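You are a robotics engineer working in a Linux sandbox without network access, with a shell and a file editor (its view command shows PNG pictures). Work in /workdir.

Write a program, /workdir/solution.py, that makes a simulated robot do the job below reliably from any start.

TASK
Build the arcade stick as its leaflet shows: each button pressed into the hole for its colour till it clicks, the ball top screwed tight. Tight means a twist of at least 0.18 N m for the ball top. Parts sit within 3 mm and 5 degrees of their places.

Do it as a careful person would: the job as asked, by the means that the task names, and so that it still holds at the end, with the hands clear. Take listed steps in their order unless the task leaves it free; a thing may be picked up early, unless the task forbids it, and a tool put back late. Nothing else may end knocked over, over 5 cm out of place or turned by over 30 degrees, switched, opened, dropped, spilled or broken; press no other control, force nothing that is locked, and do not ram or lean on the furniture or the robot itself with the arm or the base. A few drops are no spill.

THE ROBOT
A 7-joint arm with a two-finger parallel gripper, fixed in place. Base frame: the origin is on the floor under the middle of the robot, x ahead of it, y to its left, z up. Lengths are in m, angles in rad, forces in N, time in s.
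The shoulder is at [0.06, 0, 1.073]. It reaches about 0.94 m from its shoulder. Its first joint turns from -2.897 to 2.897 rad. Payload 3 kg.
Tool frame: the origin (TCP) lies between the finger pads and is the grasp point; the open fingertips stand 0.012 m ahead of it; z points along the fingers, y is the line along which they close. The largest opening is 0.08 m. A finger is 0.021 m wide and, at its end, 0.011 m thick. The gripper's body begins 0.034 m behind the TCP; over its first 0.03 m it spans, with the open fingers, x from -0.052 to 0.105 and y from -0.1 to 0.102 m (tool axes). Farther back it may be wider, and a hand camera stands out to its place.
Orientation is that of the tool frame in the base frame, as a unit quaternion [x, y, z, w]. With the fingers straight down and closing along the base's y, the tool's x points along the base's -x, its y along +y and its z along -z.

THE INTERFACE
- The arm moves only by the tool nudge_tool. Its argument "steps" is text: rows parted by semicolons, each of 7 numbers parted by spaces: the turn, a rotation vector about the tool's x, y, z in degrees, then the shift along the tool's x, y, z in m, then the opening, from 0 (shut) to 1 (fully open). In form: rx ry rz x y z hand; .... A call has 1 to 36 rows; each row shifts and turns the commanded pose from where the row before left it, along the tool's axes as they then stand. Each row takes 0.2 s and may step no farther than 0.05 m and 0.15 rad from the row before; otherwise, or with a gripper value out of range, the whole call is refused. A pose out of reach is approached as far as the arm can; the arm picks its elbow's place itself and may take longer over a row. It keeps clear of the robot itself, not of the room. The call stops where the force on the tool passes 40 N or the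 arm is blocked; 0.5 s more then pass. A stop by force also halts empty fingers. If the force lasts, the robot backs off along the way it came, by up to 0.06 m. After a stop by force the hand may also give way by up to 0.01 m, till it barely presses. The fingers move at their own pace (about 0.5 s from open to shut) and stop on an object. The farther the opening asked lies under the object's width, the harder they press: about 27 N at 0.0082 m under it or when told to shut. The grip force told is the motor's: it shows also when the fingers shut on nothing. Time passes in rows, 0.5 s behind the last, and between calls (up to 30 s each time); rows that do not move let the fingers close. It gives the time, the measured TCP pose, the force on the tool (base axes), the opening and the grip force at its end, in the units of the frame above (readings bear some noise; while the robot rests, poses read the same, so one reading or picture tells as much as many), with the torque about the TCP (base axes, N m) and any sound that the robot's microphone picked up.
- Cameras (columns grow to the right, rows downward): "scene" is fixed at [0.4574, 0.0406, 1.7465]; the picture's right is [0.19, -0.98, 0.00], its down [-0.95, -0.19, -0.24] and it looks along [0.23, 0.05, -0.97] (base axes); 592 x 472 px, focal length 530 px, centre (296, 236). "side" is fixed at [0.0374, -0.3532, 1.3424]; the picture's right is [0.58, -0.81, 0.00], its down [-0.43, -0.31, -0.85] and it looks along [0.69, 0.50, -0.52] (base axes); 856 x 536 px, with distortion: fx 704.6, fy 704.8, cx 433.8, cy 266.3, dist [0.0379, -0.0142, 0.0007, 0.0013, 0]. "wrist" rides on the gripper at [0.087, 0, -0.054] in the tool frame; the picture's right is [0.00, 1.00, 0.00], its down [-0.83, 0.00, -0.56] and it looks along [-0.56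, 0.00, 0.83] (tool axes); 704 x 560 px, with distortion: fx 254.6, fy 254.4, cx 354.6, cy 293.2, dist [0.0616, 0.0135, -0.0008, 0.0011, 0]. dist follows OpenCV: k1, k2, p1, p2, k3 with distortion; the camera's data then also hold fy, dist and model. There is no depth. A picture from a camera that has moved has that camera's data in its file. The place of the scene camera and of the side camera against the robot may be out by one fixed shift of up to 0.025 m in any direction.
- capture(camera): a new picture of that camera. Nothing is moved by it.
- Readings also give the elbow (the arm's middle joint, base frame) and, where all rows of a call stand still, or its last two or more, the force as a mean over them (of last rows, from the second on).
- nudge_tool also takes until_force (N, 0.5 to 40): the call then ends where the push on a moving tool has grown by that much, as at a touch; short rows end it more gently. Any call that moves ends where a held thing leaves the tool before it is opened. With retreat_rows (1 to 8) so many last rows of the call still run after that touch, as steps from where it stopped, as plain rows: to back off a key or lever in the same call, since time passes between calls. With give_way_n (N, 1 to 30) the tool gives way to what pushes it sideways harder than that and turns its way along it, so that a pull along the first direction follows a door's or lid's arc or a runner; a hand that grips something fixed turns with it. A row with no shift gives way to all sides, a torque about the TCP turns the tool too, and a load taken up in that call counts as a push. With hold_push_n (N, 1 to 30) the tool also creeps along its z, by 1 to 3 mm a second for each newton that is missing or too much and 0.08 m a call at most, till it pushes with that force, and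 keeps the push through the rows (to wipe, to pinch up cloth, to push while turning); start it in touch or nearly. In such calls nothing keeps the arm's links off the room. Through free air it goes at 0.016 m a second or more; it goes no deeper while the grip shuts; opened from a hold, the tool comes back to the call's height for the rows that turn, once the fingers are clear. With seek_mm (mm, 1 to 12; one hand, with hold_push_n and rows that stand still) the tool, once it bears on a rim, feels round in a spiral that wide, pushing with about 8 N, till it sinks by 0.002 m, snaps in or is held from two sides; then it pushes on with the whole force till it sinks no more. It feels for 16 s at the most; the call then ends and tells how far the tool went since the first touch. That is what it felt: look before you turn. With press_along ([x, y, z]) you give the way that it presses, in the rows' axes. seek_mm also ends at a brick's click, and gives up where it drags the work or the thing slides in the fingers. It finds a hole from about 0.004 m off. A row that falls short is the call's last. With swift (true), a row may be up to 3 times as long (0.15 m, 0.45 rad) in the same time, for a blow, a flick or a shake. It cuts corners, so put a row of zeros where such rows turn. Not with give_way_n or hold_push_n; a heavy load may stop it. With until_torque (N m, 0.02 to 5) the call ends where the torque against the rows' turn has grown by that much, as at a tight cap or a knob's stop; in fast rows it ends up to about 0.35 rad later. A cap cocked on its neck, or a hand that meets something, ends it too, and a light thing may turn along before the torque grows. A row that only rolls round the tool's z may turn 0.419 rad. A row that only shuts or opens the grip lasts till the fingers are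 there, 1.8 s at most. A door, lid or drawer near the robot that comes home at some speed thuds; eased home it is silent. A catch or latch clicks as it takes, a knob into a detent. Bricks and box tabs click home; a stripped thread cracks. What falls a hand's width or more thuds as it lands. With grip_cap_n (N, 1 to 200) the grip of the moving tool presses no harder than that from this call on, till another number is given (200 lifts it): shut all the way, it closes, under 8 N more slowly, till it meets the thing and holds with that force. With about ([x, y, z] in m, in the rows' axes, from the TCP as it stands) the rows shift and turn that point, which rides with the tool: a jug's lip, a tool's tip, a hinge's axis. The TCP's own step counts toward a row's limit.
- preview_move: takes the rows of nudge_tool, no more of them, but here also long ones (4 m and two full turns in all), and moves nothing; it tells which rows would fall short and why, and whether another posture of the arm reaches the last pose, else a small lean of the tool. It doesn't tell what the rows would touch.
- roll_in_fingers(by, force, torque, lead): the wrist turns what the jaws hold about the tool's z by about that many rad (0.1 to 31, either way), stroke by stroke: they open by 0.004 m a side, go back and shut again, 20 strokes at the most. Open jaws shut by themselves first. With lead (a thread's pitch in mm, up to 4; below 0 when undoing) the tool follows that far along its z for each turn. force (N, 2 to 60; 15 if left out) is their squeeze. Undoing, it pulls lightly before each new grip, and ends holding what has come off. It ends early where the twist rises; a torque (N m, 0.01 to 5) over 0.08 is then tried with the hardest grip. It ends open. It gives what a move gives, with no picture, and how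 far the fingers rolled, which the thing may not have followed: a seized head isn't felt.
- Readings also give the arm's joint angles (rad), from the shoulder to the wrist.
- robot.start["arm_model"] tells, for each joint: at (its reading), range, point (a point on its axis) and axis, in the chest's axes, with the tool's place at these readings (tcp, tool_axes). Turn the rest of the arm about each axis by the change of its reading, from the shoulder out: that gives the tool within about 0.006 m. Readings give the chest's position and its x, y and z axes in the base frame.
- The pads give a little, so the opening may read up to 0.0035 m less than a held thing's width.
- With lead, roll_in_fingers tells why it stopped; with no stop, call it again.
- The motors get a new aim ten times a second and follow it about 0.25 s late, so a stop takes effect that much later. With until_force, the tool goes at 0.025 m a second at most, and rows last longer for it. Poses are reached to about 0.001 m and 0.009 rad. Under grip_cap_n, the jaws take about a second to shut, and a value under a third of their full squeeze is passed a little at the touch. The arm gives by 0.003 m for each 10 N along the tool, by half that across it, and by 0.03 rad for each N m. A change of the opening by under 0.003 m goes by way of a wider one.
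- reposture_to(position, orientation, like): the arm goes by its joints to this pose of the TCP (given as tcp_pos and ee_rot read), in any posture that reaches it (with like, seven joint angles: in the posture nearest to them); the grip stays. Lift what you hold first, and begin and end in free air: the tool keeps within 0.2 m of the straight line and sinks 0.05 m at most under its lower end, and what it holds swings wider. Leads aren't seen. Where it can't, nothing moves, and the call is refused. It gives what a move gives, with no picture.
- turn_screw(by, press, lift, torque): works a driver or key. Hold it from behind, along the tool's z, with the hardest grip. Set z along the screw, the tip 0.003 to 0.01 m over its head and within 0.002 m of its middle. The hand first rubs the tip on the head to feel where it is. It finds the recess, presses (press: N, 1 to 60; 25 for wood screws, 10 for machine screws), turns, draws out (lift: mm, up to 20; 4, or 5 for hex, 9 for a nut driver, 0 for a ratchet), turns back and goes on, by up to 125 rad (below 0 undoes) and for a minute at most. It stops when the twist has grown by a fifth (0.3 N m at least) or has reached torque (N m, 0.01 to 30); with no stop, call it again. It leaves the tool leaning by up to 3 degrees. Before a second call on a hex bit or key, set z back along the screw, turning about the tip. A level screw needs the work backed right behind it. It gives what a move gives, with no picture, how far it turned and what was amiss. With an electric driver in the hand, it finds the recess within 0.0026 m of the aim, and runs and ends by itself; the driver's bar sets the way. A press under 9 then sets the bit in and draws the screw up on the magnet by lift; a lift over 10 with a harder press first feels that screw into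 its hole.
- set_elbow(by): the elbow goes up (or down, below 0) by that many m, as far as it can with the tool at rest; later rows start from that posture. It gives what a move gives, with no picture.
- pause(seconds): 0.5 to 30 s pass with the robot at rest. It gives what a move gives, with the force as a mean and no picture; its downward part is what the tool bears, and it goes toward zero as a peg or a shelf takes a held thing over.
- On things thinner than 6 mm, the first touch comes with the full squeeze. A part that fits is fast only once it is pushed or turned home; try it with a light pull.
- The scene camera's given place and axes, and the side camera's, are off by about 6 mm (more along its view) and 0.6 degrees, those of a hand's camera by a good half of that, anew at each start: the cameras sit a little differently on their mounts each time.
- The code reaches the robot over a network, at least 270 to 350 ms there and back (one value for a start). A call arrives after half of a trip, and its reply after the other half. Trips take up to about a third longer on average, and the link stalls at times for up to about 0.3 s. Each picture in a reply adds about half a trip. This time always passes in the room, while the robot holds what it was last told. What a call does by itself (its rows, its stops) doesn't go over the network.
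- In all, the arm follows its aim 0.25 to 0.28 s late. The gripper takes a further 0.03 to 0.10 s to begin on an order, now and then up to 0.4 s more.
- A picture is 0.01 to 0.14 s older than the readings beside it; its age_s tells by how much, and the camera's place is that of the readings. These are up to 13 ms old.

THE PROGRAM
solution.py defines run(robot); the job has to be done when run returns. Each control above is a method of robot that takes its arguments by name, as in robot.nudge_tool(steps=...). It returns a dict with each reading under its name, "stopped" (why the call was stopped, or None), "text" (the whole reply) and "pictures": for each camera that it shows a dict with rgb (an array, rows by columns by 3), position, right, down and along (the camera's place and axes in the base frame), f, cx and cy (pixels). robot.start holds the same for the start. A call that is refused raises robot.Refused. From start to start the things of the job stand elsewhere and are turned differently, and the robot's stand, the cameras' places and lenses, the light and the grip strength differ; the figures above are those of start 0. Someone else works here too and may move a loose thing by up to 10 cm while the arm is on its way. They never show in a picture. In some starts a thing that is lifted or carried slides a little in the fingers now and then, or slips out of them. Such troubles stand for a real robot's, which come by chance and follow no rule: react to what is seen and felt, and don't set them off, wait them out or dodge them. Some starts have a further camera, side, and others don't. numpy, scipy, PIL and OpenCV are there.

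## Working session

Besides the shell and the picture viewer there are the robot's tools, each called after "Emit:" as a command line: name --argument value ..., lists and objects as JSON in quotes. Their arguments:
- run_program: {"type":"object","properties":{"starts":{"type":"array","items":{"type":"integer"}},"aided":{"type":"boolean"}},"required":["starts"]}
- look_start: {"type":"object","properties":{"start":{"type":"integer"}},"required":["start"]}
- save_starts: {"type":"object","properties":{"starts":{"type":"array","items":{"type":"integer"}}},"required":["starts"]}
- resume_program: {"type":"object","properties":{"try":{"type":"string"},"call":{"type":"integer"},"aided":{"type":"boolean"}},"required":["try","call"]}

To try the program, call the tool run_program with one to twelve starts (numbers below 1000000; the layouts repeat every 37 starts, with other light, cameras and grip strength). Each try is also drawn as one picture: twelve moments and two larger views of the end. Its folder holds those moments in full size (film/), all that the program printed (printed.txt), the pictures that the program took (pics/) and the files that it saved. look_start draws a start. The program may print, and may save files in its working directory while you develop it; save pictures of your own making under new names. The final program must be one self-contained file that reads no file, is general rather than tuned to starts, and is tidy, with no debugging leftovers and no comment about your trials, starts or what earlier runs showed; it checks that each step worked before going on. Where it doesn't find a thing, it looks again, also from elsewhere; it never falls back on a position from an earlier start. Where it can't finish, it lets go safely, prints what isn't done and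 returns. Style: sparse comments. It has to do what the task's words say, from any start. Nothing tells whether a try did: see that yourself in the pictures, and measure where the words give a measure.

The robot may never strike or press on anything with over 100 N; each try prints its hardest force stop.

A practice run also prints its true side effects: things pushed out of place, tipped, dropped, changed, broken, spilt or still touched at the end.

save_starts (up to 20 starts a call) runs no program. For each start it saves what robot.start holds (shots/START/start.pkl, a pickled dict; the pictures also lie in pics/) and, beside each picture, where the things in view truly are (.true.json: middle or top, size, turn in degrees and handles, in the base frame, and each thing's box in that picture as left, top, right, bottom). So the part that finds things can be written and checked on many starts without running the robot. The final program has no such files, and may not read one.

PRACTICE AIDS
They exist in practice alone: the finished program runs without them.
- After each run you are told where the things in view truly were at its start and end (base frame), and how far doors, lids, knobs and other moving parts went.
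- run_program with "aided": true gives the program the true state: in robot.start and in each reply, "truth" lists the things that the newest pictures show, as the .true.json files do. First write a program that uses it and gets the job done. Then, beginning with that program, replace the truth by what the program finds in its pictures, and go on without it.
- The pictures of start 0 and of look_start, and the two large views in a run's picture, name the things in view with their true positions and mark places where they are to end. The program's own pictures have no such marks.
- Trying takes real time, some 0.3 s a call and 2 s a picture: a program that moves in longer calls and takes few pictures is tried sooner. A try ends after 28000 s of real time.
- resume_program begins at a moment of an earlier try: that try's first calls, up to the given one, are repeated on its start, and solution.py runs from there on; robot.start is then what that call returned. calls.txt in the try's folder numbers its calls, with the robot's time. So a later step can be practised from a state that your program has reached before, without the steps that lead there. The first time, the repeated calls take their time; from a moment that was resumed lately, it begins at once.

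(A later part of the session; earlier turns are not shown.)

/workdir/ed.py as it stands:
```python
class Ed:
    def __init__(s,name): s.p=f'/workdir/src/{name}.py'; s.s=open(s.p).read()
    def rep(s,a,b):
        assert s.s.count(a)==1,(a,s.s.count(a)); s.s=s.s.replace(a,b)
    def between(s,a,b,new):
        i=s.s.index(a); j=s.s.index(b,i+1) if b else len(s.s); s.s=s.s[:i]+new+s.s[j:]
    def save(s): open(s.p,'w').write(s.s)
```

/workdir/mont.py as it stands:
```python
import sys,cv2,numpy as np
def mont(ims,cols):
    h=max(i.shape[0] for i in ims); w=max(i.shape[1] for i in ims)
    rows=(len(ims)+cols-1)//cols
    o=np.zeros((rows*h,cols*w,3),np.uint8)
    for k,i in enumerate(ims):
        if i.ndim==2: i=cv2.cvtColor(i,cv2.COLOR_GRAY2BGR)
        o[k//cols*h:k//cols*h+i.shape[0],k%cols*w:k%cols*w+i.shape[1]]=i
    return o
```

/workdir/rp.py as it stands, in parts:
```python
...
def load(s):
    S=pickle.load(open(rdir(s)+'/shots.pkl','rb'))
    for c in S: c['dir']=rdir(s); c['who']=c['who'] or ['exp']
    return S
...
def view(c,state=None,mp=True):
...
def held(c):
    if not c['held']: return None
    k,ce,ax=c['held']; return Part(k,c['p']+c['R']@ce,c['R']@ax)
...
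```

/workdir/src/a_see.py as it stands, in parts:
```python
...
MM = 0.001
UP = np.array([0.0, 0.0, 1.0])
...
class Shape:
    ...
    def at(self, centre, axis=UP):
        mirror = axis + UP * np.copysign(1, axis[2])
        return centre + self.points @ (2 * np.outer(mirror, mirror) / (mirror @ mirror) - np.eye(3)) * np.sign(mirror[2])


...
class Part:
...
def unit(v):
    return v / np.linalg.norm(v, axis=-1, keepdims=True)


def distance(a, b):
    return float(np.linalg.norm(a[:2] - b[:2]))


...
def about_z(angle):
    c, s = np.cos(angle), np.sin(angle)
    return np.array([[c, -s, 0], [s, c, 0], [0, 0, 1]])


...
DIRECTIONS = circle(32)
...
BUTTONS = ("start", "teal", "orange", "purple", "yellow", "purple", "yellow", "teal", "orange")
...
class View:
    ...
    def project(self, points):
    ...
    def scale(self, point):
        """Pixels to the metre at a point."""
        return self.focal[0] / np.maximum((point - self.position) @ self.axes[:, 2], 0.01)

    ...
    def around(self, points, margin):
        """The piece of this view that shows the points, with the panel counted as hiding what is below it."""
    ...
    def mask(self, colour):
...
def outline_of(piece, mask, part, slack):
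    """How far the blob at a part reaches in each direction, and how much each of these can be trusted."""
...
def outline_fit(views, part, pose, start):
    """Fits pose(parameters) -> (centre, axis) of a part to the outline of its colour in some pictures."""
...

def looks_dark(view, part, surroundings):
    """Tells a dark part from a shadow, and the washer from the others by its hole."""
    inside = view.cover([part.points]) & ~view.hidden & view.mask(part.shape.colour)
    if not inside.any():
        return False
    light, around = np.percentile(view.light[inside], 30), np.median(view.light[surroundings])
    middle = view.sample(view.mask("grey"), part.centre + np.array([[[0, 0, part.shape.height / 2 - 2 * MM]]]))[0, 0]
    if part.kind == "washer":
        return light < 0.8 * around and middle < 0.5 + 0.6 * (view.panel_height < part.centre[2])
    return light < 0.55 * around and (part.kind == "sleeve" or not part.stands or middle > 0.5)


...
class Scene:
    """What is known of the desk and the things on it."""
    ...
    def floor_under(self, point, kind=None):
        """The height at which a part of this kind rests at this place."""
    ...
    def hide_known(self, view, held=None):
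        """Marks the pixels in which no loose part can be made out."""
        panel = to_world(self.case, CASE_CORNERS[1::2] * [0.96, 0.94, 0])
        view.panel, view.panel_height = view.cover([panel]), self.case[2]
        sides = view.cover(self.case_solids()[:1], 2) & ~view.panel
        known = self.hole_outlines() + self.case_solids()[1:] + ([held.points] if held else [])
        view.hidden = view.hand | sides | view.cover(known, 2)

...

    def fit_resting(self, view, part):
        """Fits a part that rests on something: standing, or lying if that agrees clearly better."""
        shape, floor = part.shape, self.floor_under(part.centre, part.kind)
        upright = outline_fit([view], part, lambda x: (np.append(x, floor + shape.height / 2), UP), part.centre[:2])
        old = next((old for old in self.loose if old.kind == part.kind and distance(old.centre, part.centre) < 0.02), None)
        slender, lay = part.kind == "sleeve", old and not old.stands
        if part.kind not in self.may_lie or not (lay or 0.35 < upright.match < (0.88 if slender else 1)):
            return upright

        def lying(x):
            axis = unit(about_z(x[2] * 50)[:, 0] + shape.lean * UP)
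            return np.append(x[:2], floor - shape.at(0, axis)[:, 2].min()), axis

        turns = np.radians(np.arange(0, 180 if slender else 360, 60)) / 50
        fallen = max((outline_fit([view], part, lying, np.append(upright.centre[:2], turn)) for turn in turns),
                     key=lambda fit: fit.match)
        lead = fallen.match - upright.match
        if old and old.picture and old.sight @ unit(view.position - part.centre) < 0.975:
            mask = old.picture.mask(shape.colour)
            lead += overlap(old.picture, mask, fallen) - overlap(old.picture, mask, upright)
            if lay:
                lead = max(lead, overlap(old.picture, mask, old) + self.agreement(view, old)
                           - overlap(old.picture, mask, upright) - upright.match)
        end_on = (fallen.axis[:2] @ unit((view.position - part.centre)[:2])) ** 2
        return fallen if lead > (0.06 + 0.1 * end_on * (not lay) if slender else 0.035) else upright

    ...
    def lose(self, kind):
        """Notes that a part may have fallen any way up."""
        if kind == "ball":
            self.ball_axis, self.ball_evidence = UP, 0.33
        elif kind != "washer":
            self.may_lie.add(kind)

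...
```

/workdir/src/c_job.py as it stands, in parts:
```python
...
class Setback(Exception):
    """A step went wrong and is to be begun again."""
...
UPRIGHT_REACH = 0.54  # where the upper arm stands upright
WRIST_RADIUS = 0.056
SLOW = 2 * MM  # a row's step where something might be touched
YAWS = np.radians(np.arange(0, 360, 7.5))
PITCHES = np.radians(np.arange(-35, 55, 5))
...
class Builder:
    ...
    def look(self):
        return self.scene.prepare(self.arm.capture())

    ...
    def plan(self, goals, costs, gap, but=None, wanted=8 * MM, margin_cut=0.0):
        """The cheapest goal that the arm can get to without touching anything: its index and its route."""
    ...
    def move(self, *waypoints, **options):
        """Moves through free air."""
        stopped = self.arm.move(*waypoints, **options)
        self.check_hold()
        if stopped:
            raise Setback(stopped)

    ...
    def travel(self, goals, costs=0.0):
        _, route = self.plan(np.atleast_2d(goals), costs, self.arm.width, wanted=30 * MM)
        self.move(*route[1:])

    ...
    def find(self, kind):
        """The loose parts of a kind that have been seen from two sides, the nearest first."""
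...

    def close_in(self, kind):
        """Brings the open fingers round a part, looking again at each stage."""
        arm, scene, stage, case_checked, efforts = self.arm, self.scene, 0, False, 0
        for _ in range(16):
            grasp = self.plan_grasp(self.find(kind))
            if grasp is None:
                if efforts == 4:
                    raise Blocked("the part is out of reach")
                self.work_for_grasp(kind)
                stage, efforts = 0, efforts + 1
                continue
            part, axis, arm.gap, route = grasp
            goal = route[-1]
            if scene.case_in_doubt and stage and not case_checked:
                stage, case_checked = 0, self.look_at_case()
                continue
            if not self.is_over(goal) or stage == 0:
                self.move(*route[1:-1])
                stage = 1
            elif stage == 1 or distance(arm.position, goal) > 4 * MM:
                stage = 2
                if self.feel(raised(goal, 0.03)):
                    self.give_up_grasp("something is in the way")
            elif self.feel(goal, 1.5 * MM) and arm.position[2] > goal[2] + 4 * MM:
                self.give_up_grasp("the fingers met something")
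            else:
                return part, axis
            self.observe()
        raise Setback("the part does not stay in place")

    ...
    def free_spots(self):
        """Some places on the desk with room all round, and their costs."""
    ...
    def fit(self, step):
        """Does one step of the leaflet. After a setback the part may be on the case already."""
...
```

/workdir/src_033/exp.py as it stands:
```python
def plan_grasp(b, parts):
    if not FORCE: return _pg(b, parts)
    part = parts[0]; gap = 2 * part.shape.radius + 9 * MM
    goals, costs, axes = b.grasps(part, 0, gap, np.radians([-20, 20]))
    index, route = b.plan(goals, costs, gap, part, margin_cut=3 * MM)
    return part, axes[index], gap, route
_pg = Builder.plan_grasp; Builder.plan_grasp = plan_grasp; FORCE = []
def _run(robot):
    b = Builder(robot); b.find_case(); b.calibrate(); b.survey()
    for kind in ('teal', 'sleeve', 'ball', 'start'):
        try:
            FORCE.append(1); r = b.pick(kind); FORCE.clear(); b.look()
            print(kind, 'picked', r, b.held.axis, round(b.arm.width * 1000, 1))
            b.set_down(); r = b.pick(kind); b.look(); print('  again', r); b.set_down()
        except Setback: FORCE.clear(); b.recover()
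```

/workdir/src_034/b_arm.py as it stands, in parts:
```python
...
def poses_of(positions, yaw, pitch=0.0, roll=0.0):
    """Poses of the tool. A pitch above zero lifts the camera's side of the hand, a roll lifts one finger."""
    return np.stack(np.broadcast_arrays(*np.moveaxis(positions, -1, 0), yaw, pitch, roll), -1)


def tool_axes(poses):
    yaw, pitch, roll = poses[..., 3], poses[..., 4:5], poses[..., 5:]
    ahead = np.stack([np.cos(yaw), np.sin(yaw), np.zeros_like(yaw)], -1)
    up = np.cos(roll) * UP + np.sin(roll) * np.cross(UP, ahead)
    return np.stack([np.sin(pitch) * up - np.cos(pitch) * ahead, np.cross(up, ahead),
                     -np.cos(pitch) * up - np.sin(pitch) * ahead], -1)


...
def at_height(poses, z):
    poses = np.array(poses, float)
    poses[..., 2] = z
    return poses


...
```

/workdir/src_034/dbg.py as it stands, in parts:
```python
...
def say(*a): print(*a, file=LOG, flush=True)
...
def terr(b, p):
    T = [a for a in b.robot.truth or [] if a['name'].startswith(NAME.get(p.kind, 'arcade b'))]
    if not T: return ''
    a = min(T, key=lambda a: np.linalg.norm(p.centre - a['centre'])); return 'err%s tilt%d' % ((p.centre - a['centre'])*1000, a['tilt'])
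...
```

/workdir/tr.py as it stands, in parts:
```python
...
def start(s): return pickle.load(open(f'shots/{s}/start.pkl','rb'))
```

```bash
cd /workdir; cp -r src src_037; cat > e2.py <<'E'
from ed import Ed
e=Ed('a_see')
e.rep('''def looks_dark(view''','''def outline_error(view, part):
    """How far a part's outline departs from that of its blob, apart from an even halo."""
    piece = view.around(part.points, 16 * MM * view.scale(part.centre) + 8)
    outline = outline_of(piece, piece.mask(part.shape.colour), part, 4 * MM)
    if outline is None or not outline[2].all():
        return np.inf
    return np.std((piece.project(part.points) @ DIRECTIONS.T).max(0) - outline[1]) / view.scale(part.centre)


def looks_dark(view''')
e.rep('''    def fit_resting(self, view, part):
        """Fits a part that rests on something: standing, or lying if that agrees clearly better."""
        shape, floor = part.shape, self.floor_under(part.centre, part.kind)
        upright = outline_fit([view], part, lambda x: (np.append(x, floor + shape.height / 2), UP), part.centre[:2])
''','''    def fit_standing(self, view, part):
        z = self.floor_under(part.centre, part.kind) + part.shape.height / 2
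        return outline_fit([view], part, lambda x: (np.append(x, z), UP), part.centre[:2])

    def fits_lying(self, view, part, near):
        """Fits of a part as lying, begun from all round."""
        shape, floor = part.shape, self.floor_under(part.centre, part.kind)

        def lying(x):
            axis = unit(about_z(x[2] * 50)[:, 0] + shape.lean * UP)
            return np.append(x[:2], floor - shape.at(0, axis)[:, 2].min()), axis

        turns = np.radians(np.arange(0, 180 if part.kind == "sleeve" else 360, 60)) / 50
        return [outline_fit([view], part, lying, np.append(near[:2], turn)) for turn in turns]

    def settle_posture(self, view, part):
        """Decides from a picture taken straight above a button whether it stands or lies."""
        self.hide_known(view)
        upright = self.fit_standing(view, part)
        best = min(upright, *self.fits_lying(view, upright, upright.centre), key=lambda fit: outline_error(view, fit))
        if outline_error(view, best) < MM:
            part.centre, part.axis, part.blur = best.centre, best.axis, 0.0 if not best.stands else MM

    def fit_resting(self, view, part):
        """Fits a part that rests on something: standing, or lying if that agrees clearly better."""
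        shape, upright = part.shape, self.fit_standing(view, part)
''')
e.rep('''            return upright

        def lying(x):
            axis = unit(about_z(x[2] * 50)[:, 0] + shape.lean * UP)
            return np.append(x[:2], floor - shape.at(0, axis)[:, 2].min()), axis

        turns = np.radians(np.arange(0, 180 if slender else 360, 60)) / 50
        fallen = max((outline_fit([view], part, lying, np.append(upright.centre[:2], turn)) for turn in turns),
                     key=lambda fit: fit.match)
''','''            return upright
        fallen = max(self.fits_lying(view, part, upright.centre), key=lambda fit: fit.match)
''')
e.rep('best.centre, best.axis, 0.0 if not best.stands else MM','best.centre, best.axis, 0.0')
e.save()
e=Ed('c_job')
e.rep('''    def close_in(self, kind):
        """Brings the open fingers round a part, looking again at each stage."""
        arm, scene, stage, case_checked, efforts = self.arm, self.scene, 0, False, 0
        for _ in range(16):
            grasp = self.plan_grasp(self.find(kind))
''','''    def examine(self, part):
        """Takes the camera straight over a button that may have fallen over."""
        goals = poses_of(at_height(part.centre, self.scene.desk + 0.1), YAWS)
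        goals[:, :3] -= CAMERA_OFFSET * tool_axes(goals)[..., 0]
        try:
            self.travel(goals)
        except Blocked:
            return
        self.scene.settle_posture(self.look(), part)

    def close_in(self, kind):
        """Brings the open fingers round a part, looking again at each stage."""
        arm, scene, stage, case_checked, efforts, examined = self.arm, self.scene, 0, False, 0, []
        for _ in range(16):
            parts = self.find(kind)
            for part in parts:
                in_doubt = kind in BUTTONS and kind in scene.may_lie and not part.panel and part.axis[2] > -0.9
                if in_doubt and all(distance(part.centre, place) > 0.012 for place in examined):
                    self.examine(part)
                    stage, examined = 0, examined + [part.centre]
            grasp = self.plan_grasp(parts)
''')
e.rep('''WRIST_RADIUS = 0.056
''','''WRIST_RADIUS = 0.056
CAMERA_OFFSET = 0.087  # along the tool's x
''')
e.save()
E
python e2.py; cat > d28.py <<'E'
from rp import *
import collections
C=collections.Counter(); rng=np.random.default_rng(0)
for s in (58,59,61,67,70,71):
    S=load(s)
    for i,c in enumerate(S):
        if c['who'][0]!='top': continue
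        kind=c['who'][1]
        T=[a for a in c['truth'] or [] if a['name'].startswith('small' if kind=='start' else 'arcade b')]
        if not T: continue
        a=min(T,key=lambda a:distance(np.array(a['centre']),c['place'])); ce=np.array(a['centre'])
        sc,v=view(c)
        p=Part(kind,ce+np.append(rng.normal(0,.0025,2),0)); sc.settle_posture(v,p)
        k=(kind=='start',round(a['tilt']/90),'none' if p.blur else 'up' if p.stands else 'lying'); C[k]+=1
        if not p.blur and (distance(p.centre,ce)>.002 or (k[1]==1)!=(k[2]=='lying')): print(s,i,k,(p.centre-ce)*1000)
print(sorted(C.items()))
E
python d28.py; cat src/exp.py
```

```text
[((False, 0, 'none'), 2), ((False, 0, 'up'), 6), ((False, 1, 'lying'), 21), ((False, 1, 'none'), 3), ((False, 2, 'up'), 16), ((True, 0, 'up'), 18), ((True, 1, 'lying'), 23), ((True, 1, 'none'), 3), ((True, 2, 'none'), 7), ((True, 2, 'up'), 11)]
LIMIT, TMAX = 20, [3600]
_line_up = Builder.line_up; DROPPED = {}
def line_up(b, *a):
    step = b.scene.done; arm = b.arm
    if step not in DROPPED:
        if not DROPPED: DROPPED['rng'] = np.random.default_rng(int(abs(b.robot.start['tcp_pos'][0] * 1e4)))
        rng = DROPPED['rng']; DROPPED[step] = 1
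        if rng.random() < (.85 if step < 4 else .3 if step > 8 else 0):
            over = rng.random() < .6
            if over:
                local = np.r_[rng.uniform([-20, -45], [110, 35]) * MM, 0]
                if rng.random() < .4: local = STEPS[step][1] + np.r_[rng.normal(0, 6 * MM, 2), 0]
                place = to_world(b.scene.case, local)
            else: place = b.free_spots()[0][0]
            goals = poses_of(at_height(place, b.scene.desk + (CRUISE if over else .08)), YAWS, 0 if over and rng.random() < .6 else rng.uniform(.3, .8))
            b.move(*b.plan(goals, 0.0, arm.width)[1][1:])
            arm.gap = b.held_width + 14 * MM; kind = b.held.kind; b.held = None
            arm.move(arm.pose + np.r_[rng.normal(0, .012, 2), 0, 0, 0, 0]); b.scene.lose(kind)
            say('DROP', kind, 'case' if over else 'desk'); raise Setback('DROP %s %s' % (kind, 'case' if over else 'desk'))
    return _line_up(b, *a)
Builder.line_up = line_up
```

```bash
cd /workdir; cat > src/exp.py <<'E'
LIMIT, TMAX = 10, [2600]
_line_up = Builder.line_up; DROPPED = {}
def line_up(b, *a):
    step = b.scene.done; arm = b.arm
    if step == 0 and step not in DROPPED:
        rng = np.random.default_rng(int(abs(b.robot.start['tcp_pos'][0] * 1e4))); DROPPED[step] = 1
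        place = b.free_spots()[0][0]
        goals = poses_of(at_height(place, b.scene.desk + .06), YAWS, rng.uniform(.6, .85))
        b.move(*b.plan(goals, 0.0, arm.width)[1][1:])
        arm.gap = b.held_width + 14 * MM; kind = b.held.kind; b.held = None
        arm.move(arm.pose + np.r_[rng.normal(0, .012, 2), 0, 0, 0, 0]); b.scene.lose(kind)
        say('DROP', kind, 'desk'); raise Setback('DROP %s desk' % kind)
    return _line_up(b, *a)
Builder.line_up = line_up
_settle = Scene.settle_posture
def settle_posture(sc, view, part):
    _settle(sc, view, part); say('    EXAMINE', part.kind, 'undecided' if part.blur else 'stands' if part.stands else 'lies', terr(B, part))
Scene.settle_posture = settle_posture
E
cat build.py; python build.py dbg exp; python -c "import pyflakes" ; awk 'length>125{print FILENAME": "FNR": "length}' src/a_see.py src/b_arm.py src/c_job.py; ls shots | tr '\n' ' '; ls shots/200 shots/200/pics
```

```text
import sys
parts=['a_see','b_arm','c_job']+sys.argv[1:]
text=''.join(open(f'src/{p}.py').read() for p in parts)
compile(text,'solution.py','exec')
open('solution.py','w').write(text); print('built',parts,text.count('\n'),'lines')
built ['a_see', 'b_arm', 'c_job', 'dbg', 'exp'] 1980 lines
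src/b_arm.py: 34: 128
src/b_arm.py: 115: 152
src/c_job.py: 65: 126
src/c_job.py: 182: 134
src/c_job.py: 313: 129
src/c_job.py: 333: 126
0 1 10 11 12 13 14 15 16 17 18 19 2 20 200 201 202 203 204 205 206 207 208 209 21 210 211 212 213 214 215 216 217 218 219 22 220 221 222 223 224 225 226 227 228 229 23 230 231 232 233 234 235 236 237 238 239 24 25 26 27 28 29 3 30 31 32 33 34 35 36 37 38 39 4 5 6 7 8 9 shots/200:
pics
start.pkl

shots/200/pics:
000_scene.json
000_scene.png
000_scene.true.json
000_side.json
000_side.png
000_side.true.json
000_wrist.json
000_wrist.png
000_wrist.true.jsonTraceback (most recent call last):
  File "<string>", line 1, in <module>
    import pyflakes
ModuleNotFoundError: No module named 'pyflakes'
```

Emit:
save_starts --starts '[987654,500001,123456,77777,4242,31337]'

```text
shots/987654: start.pkl, pics/000_scene.true.json, pics/000_wrist.true.json, pics/000_side.true.json
shots/500001: start.pkl, pics/000_scene.true.json, pics/000_wrist.true.json, pics/000_side.true.json
shots/123456: start.pkl, pics/000_scene.true.json, pics/000_wrist.true.json, pics/000_side.true.json
shots/77777: start.pkl, pics/000_scene.true.json, pics/000_wrist.true.json, pics/000_side.true.json
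shots/4242: start.pkl, pics/000_scene.true.json, pics/000_wrist.true.json, pics/000_side.true.json
shots/31337: start.pkl, pics/000_scene.true.json, pics/000_wrist.true.json, pics/000_side.true.json
```

```bash
cd /workdir; python - <<'E'
import json,cv2,numpy as np
from mont import *
ims=[]
for s in (987654,500001,123456,77777,4242,31337):
    T=json.load(open(f'shots/{s}/pics/000_side.true.json'))
    T=T if isinstance(T,list) else T.get('things',T)
    if s==987654: print([t['name'] for t in T])
    im=cv2.imread(f'shots/{s}/pics/000_side.png')
    L=[t for t in T if 'leaf' in t['name']]
    if L:
        k=[k for k in L[0] if 'box' in k][0]; l,t,r,b=map(int,L[0][k]); im=im[max(t-5,0):b+5,max(l-5,0):r+5]
    im=cv2.resize(im,(480,400),interpolation=cv2.INTER_CUBIC); cv2.putText(im,str(s),(5,20),0,.6,(0,0,255),2); ims.append(im)
cv2.imwrite('v/a.png',mont(ims,3))
E
```

```text
['arcade stick case', 'shaft sleeve', 'dust washer', 'arcade button', 'arcade button', 'arcade button', 'arcade button', 'arcade button', 'arcade button', 'arcade button', 'arcade button', 'small start button', 'ball top', 'memory stick', 'thumb nut', 'thumb nut']
```

View /workdir/v/a.png

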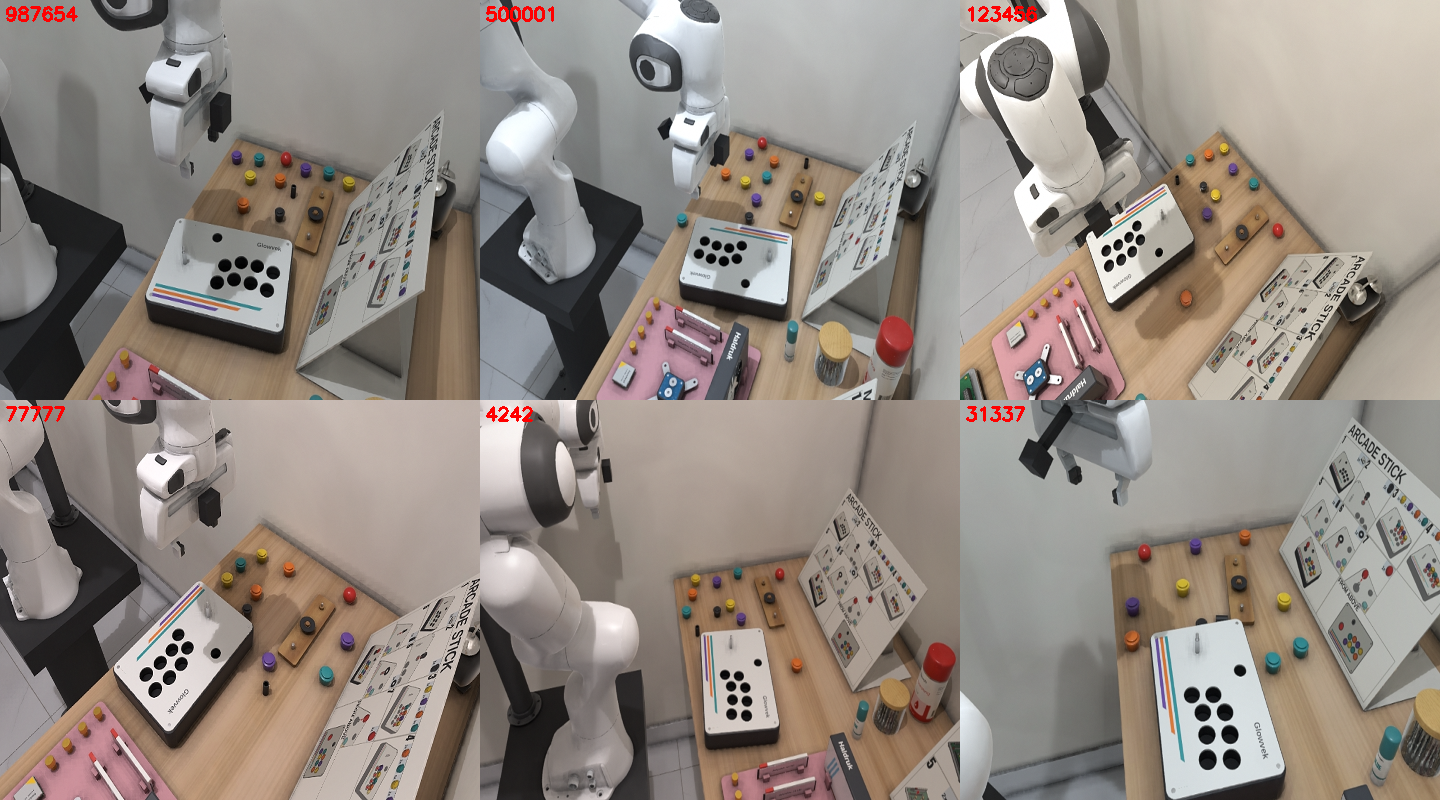

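```bash
cd /workdir; python - <<'E'
import json,cv2,numpy as np
from mont import *
ims=[]
for s,(x,y) in ((987654,(322,305)),(500001,(822-480,278)),(4242,(845-480,648-400)),(31337,(1350-960,645-400))):
    im=cv2.imread(f'shots/{s}/pics/000_side.png'); H,W=im.shape[:2]
    x,y=int(x*W/480),int(y*H/400)
    c=im[max(y-55,0):y+55,x-55:x+55]
    c=cv2.resize(c,(360,360),interpolation=cv2.INTER_CUBIC); cv2.putText(c,str(s),(5,20),0,.6,(0,0,255),2); ims.append(c)
cv2.imwrite('v/a.png',mont(ims,4))
import glob,collections
C=collections.Counter()
for f in glob.glob('shots/*/pics/000_s*.true.json'):
    T=json.load(open(f)); T=T if isinstance(T,list) else T.get('things',T)
    B=[t for t in T if t['name']=='arcade button']
    if len(B)!=8: continue
    im=cv2.imread(f.replace('.true.json','.png')); out=''
    for t in B:
        k=[k for k in t if 'box' in k][0]; l,tp,r,b=map(int,t[k]); c=im[(2*tp+b)//3:(tp+2*b)//3+1,(2*l+r)//3:(l+2*r)//3+1]
        if not c.size: out+='?'; continue
        h,sa,_=cv2.cvtColor(np.median(c.reshape(-1,3),0).astype(np.uint8)[None,None],cv2.COLOR_BGR2HSV)[0,0]
        out+='?' if sa<110 else 'o' if h<17 else 'y' if h<40 else 't' if h<110 else 'p'
    C[all(a in (b,'?') for a,b in zip(out,'topypyto')) or out]+=1
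print(C)
E
```

```text
Traceback (most recent call last):
  File "<stdin>", line 18, in <module>
IndexError: list index out of range
```

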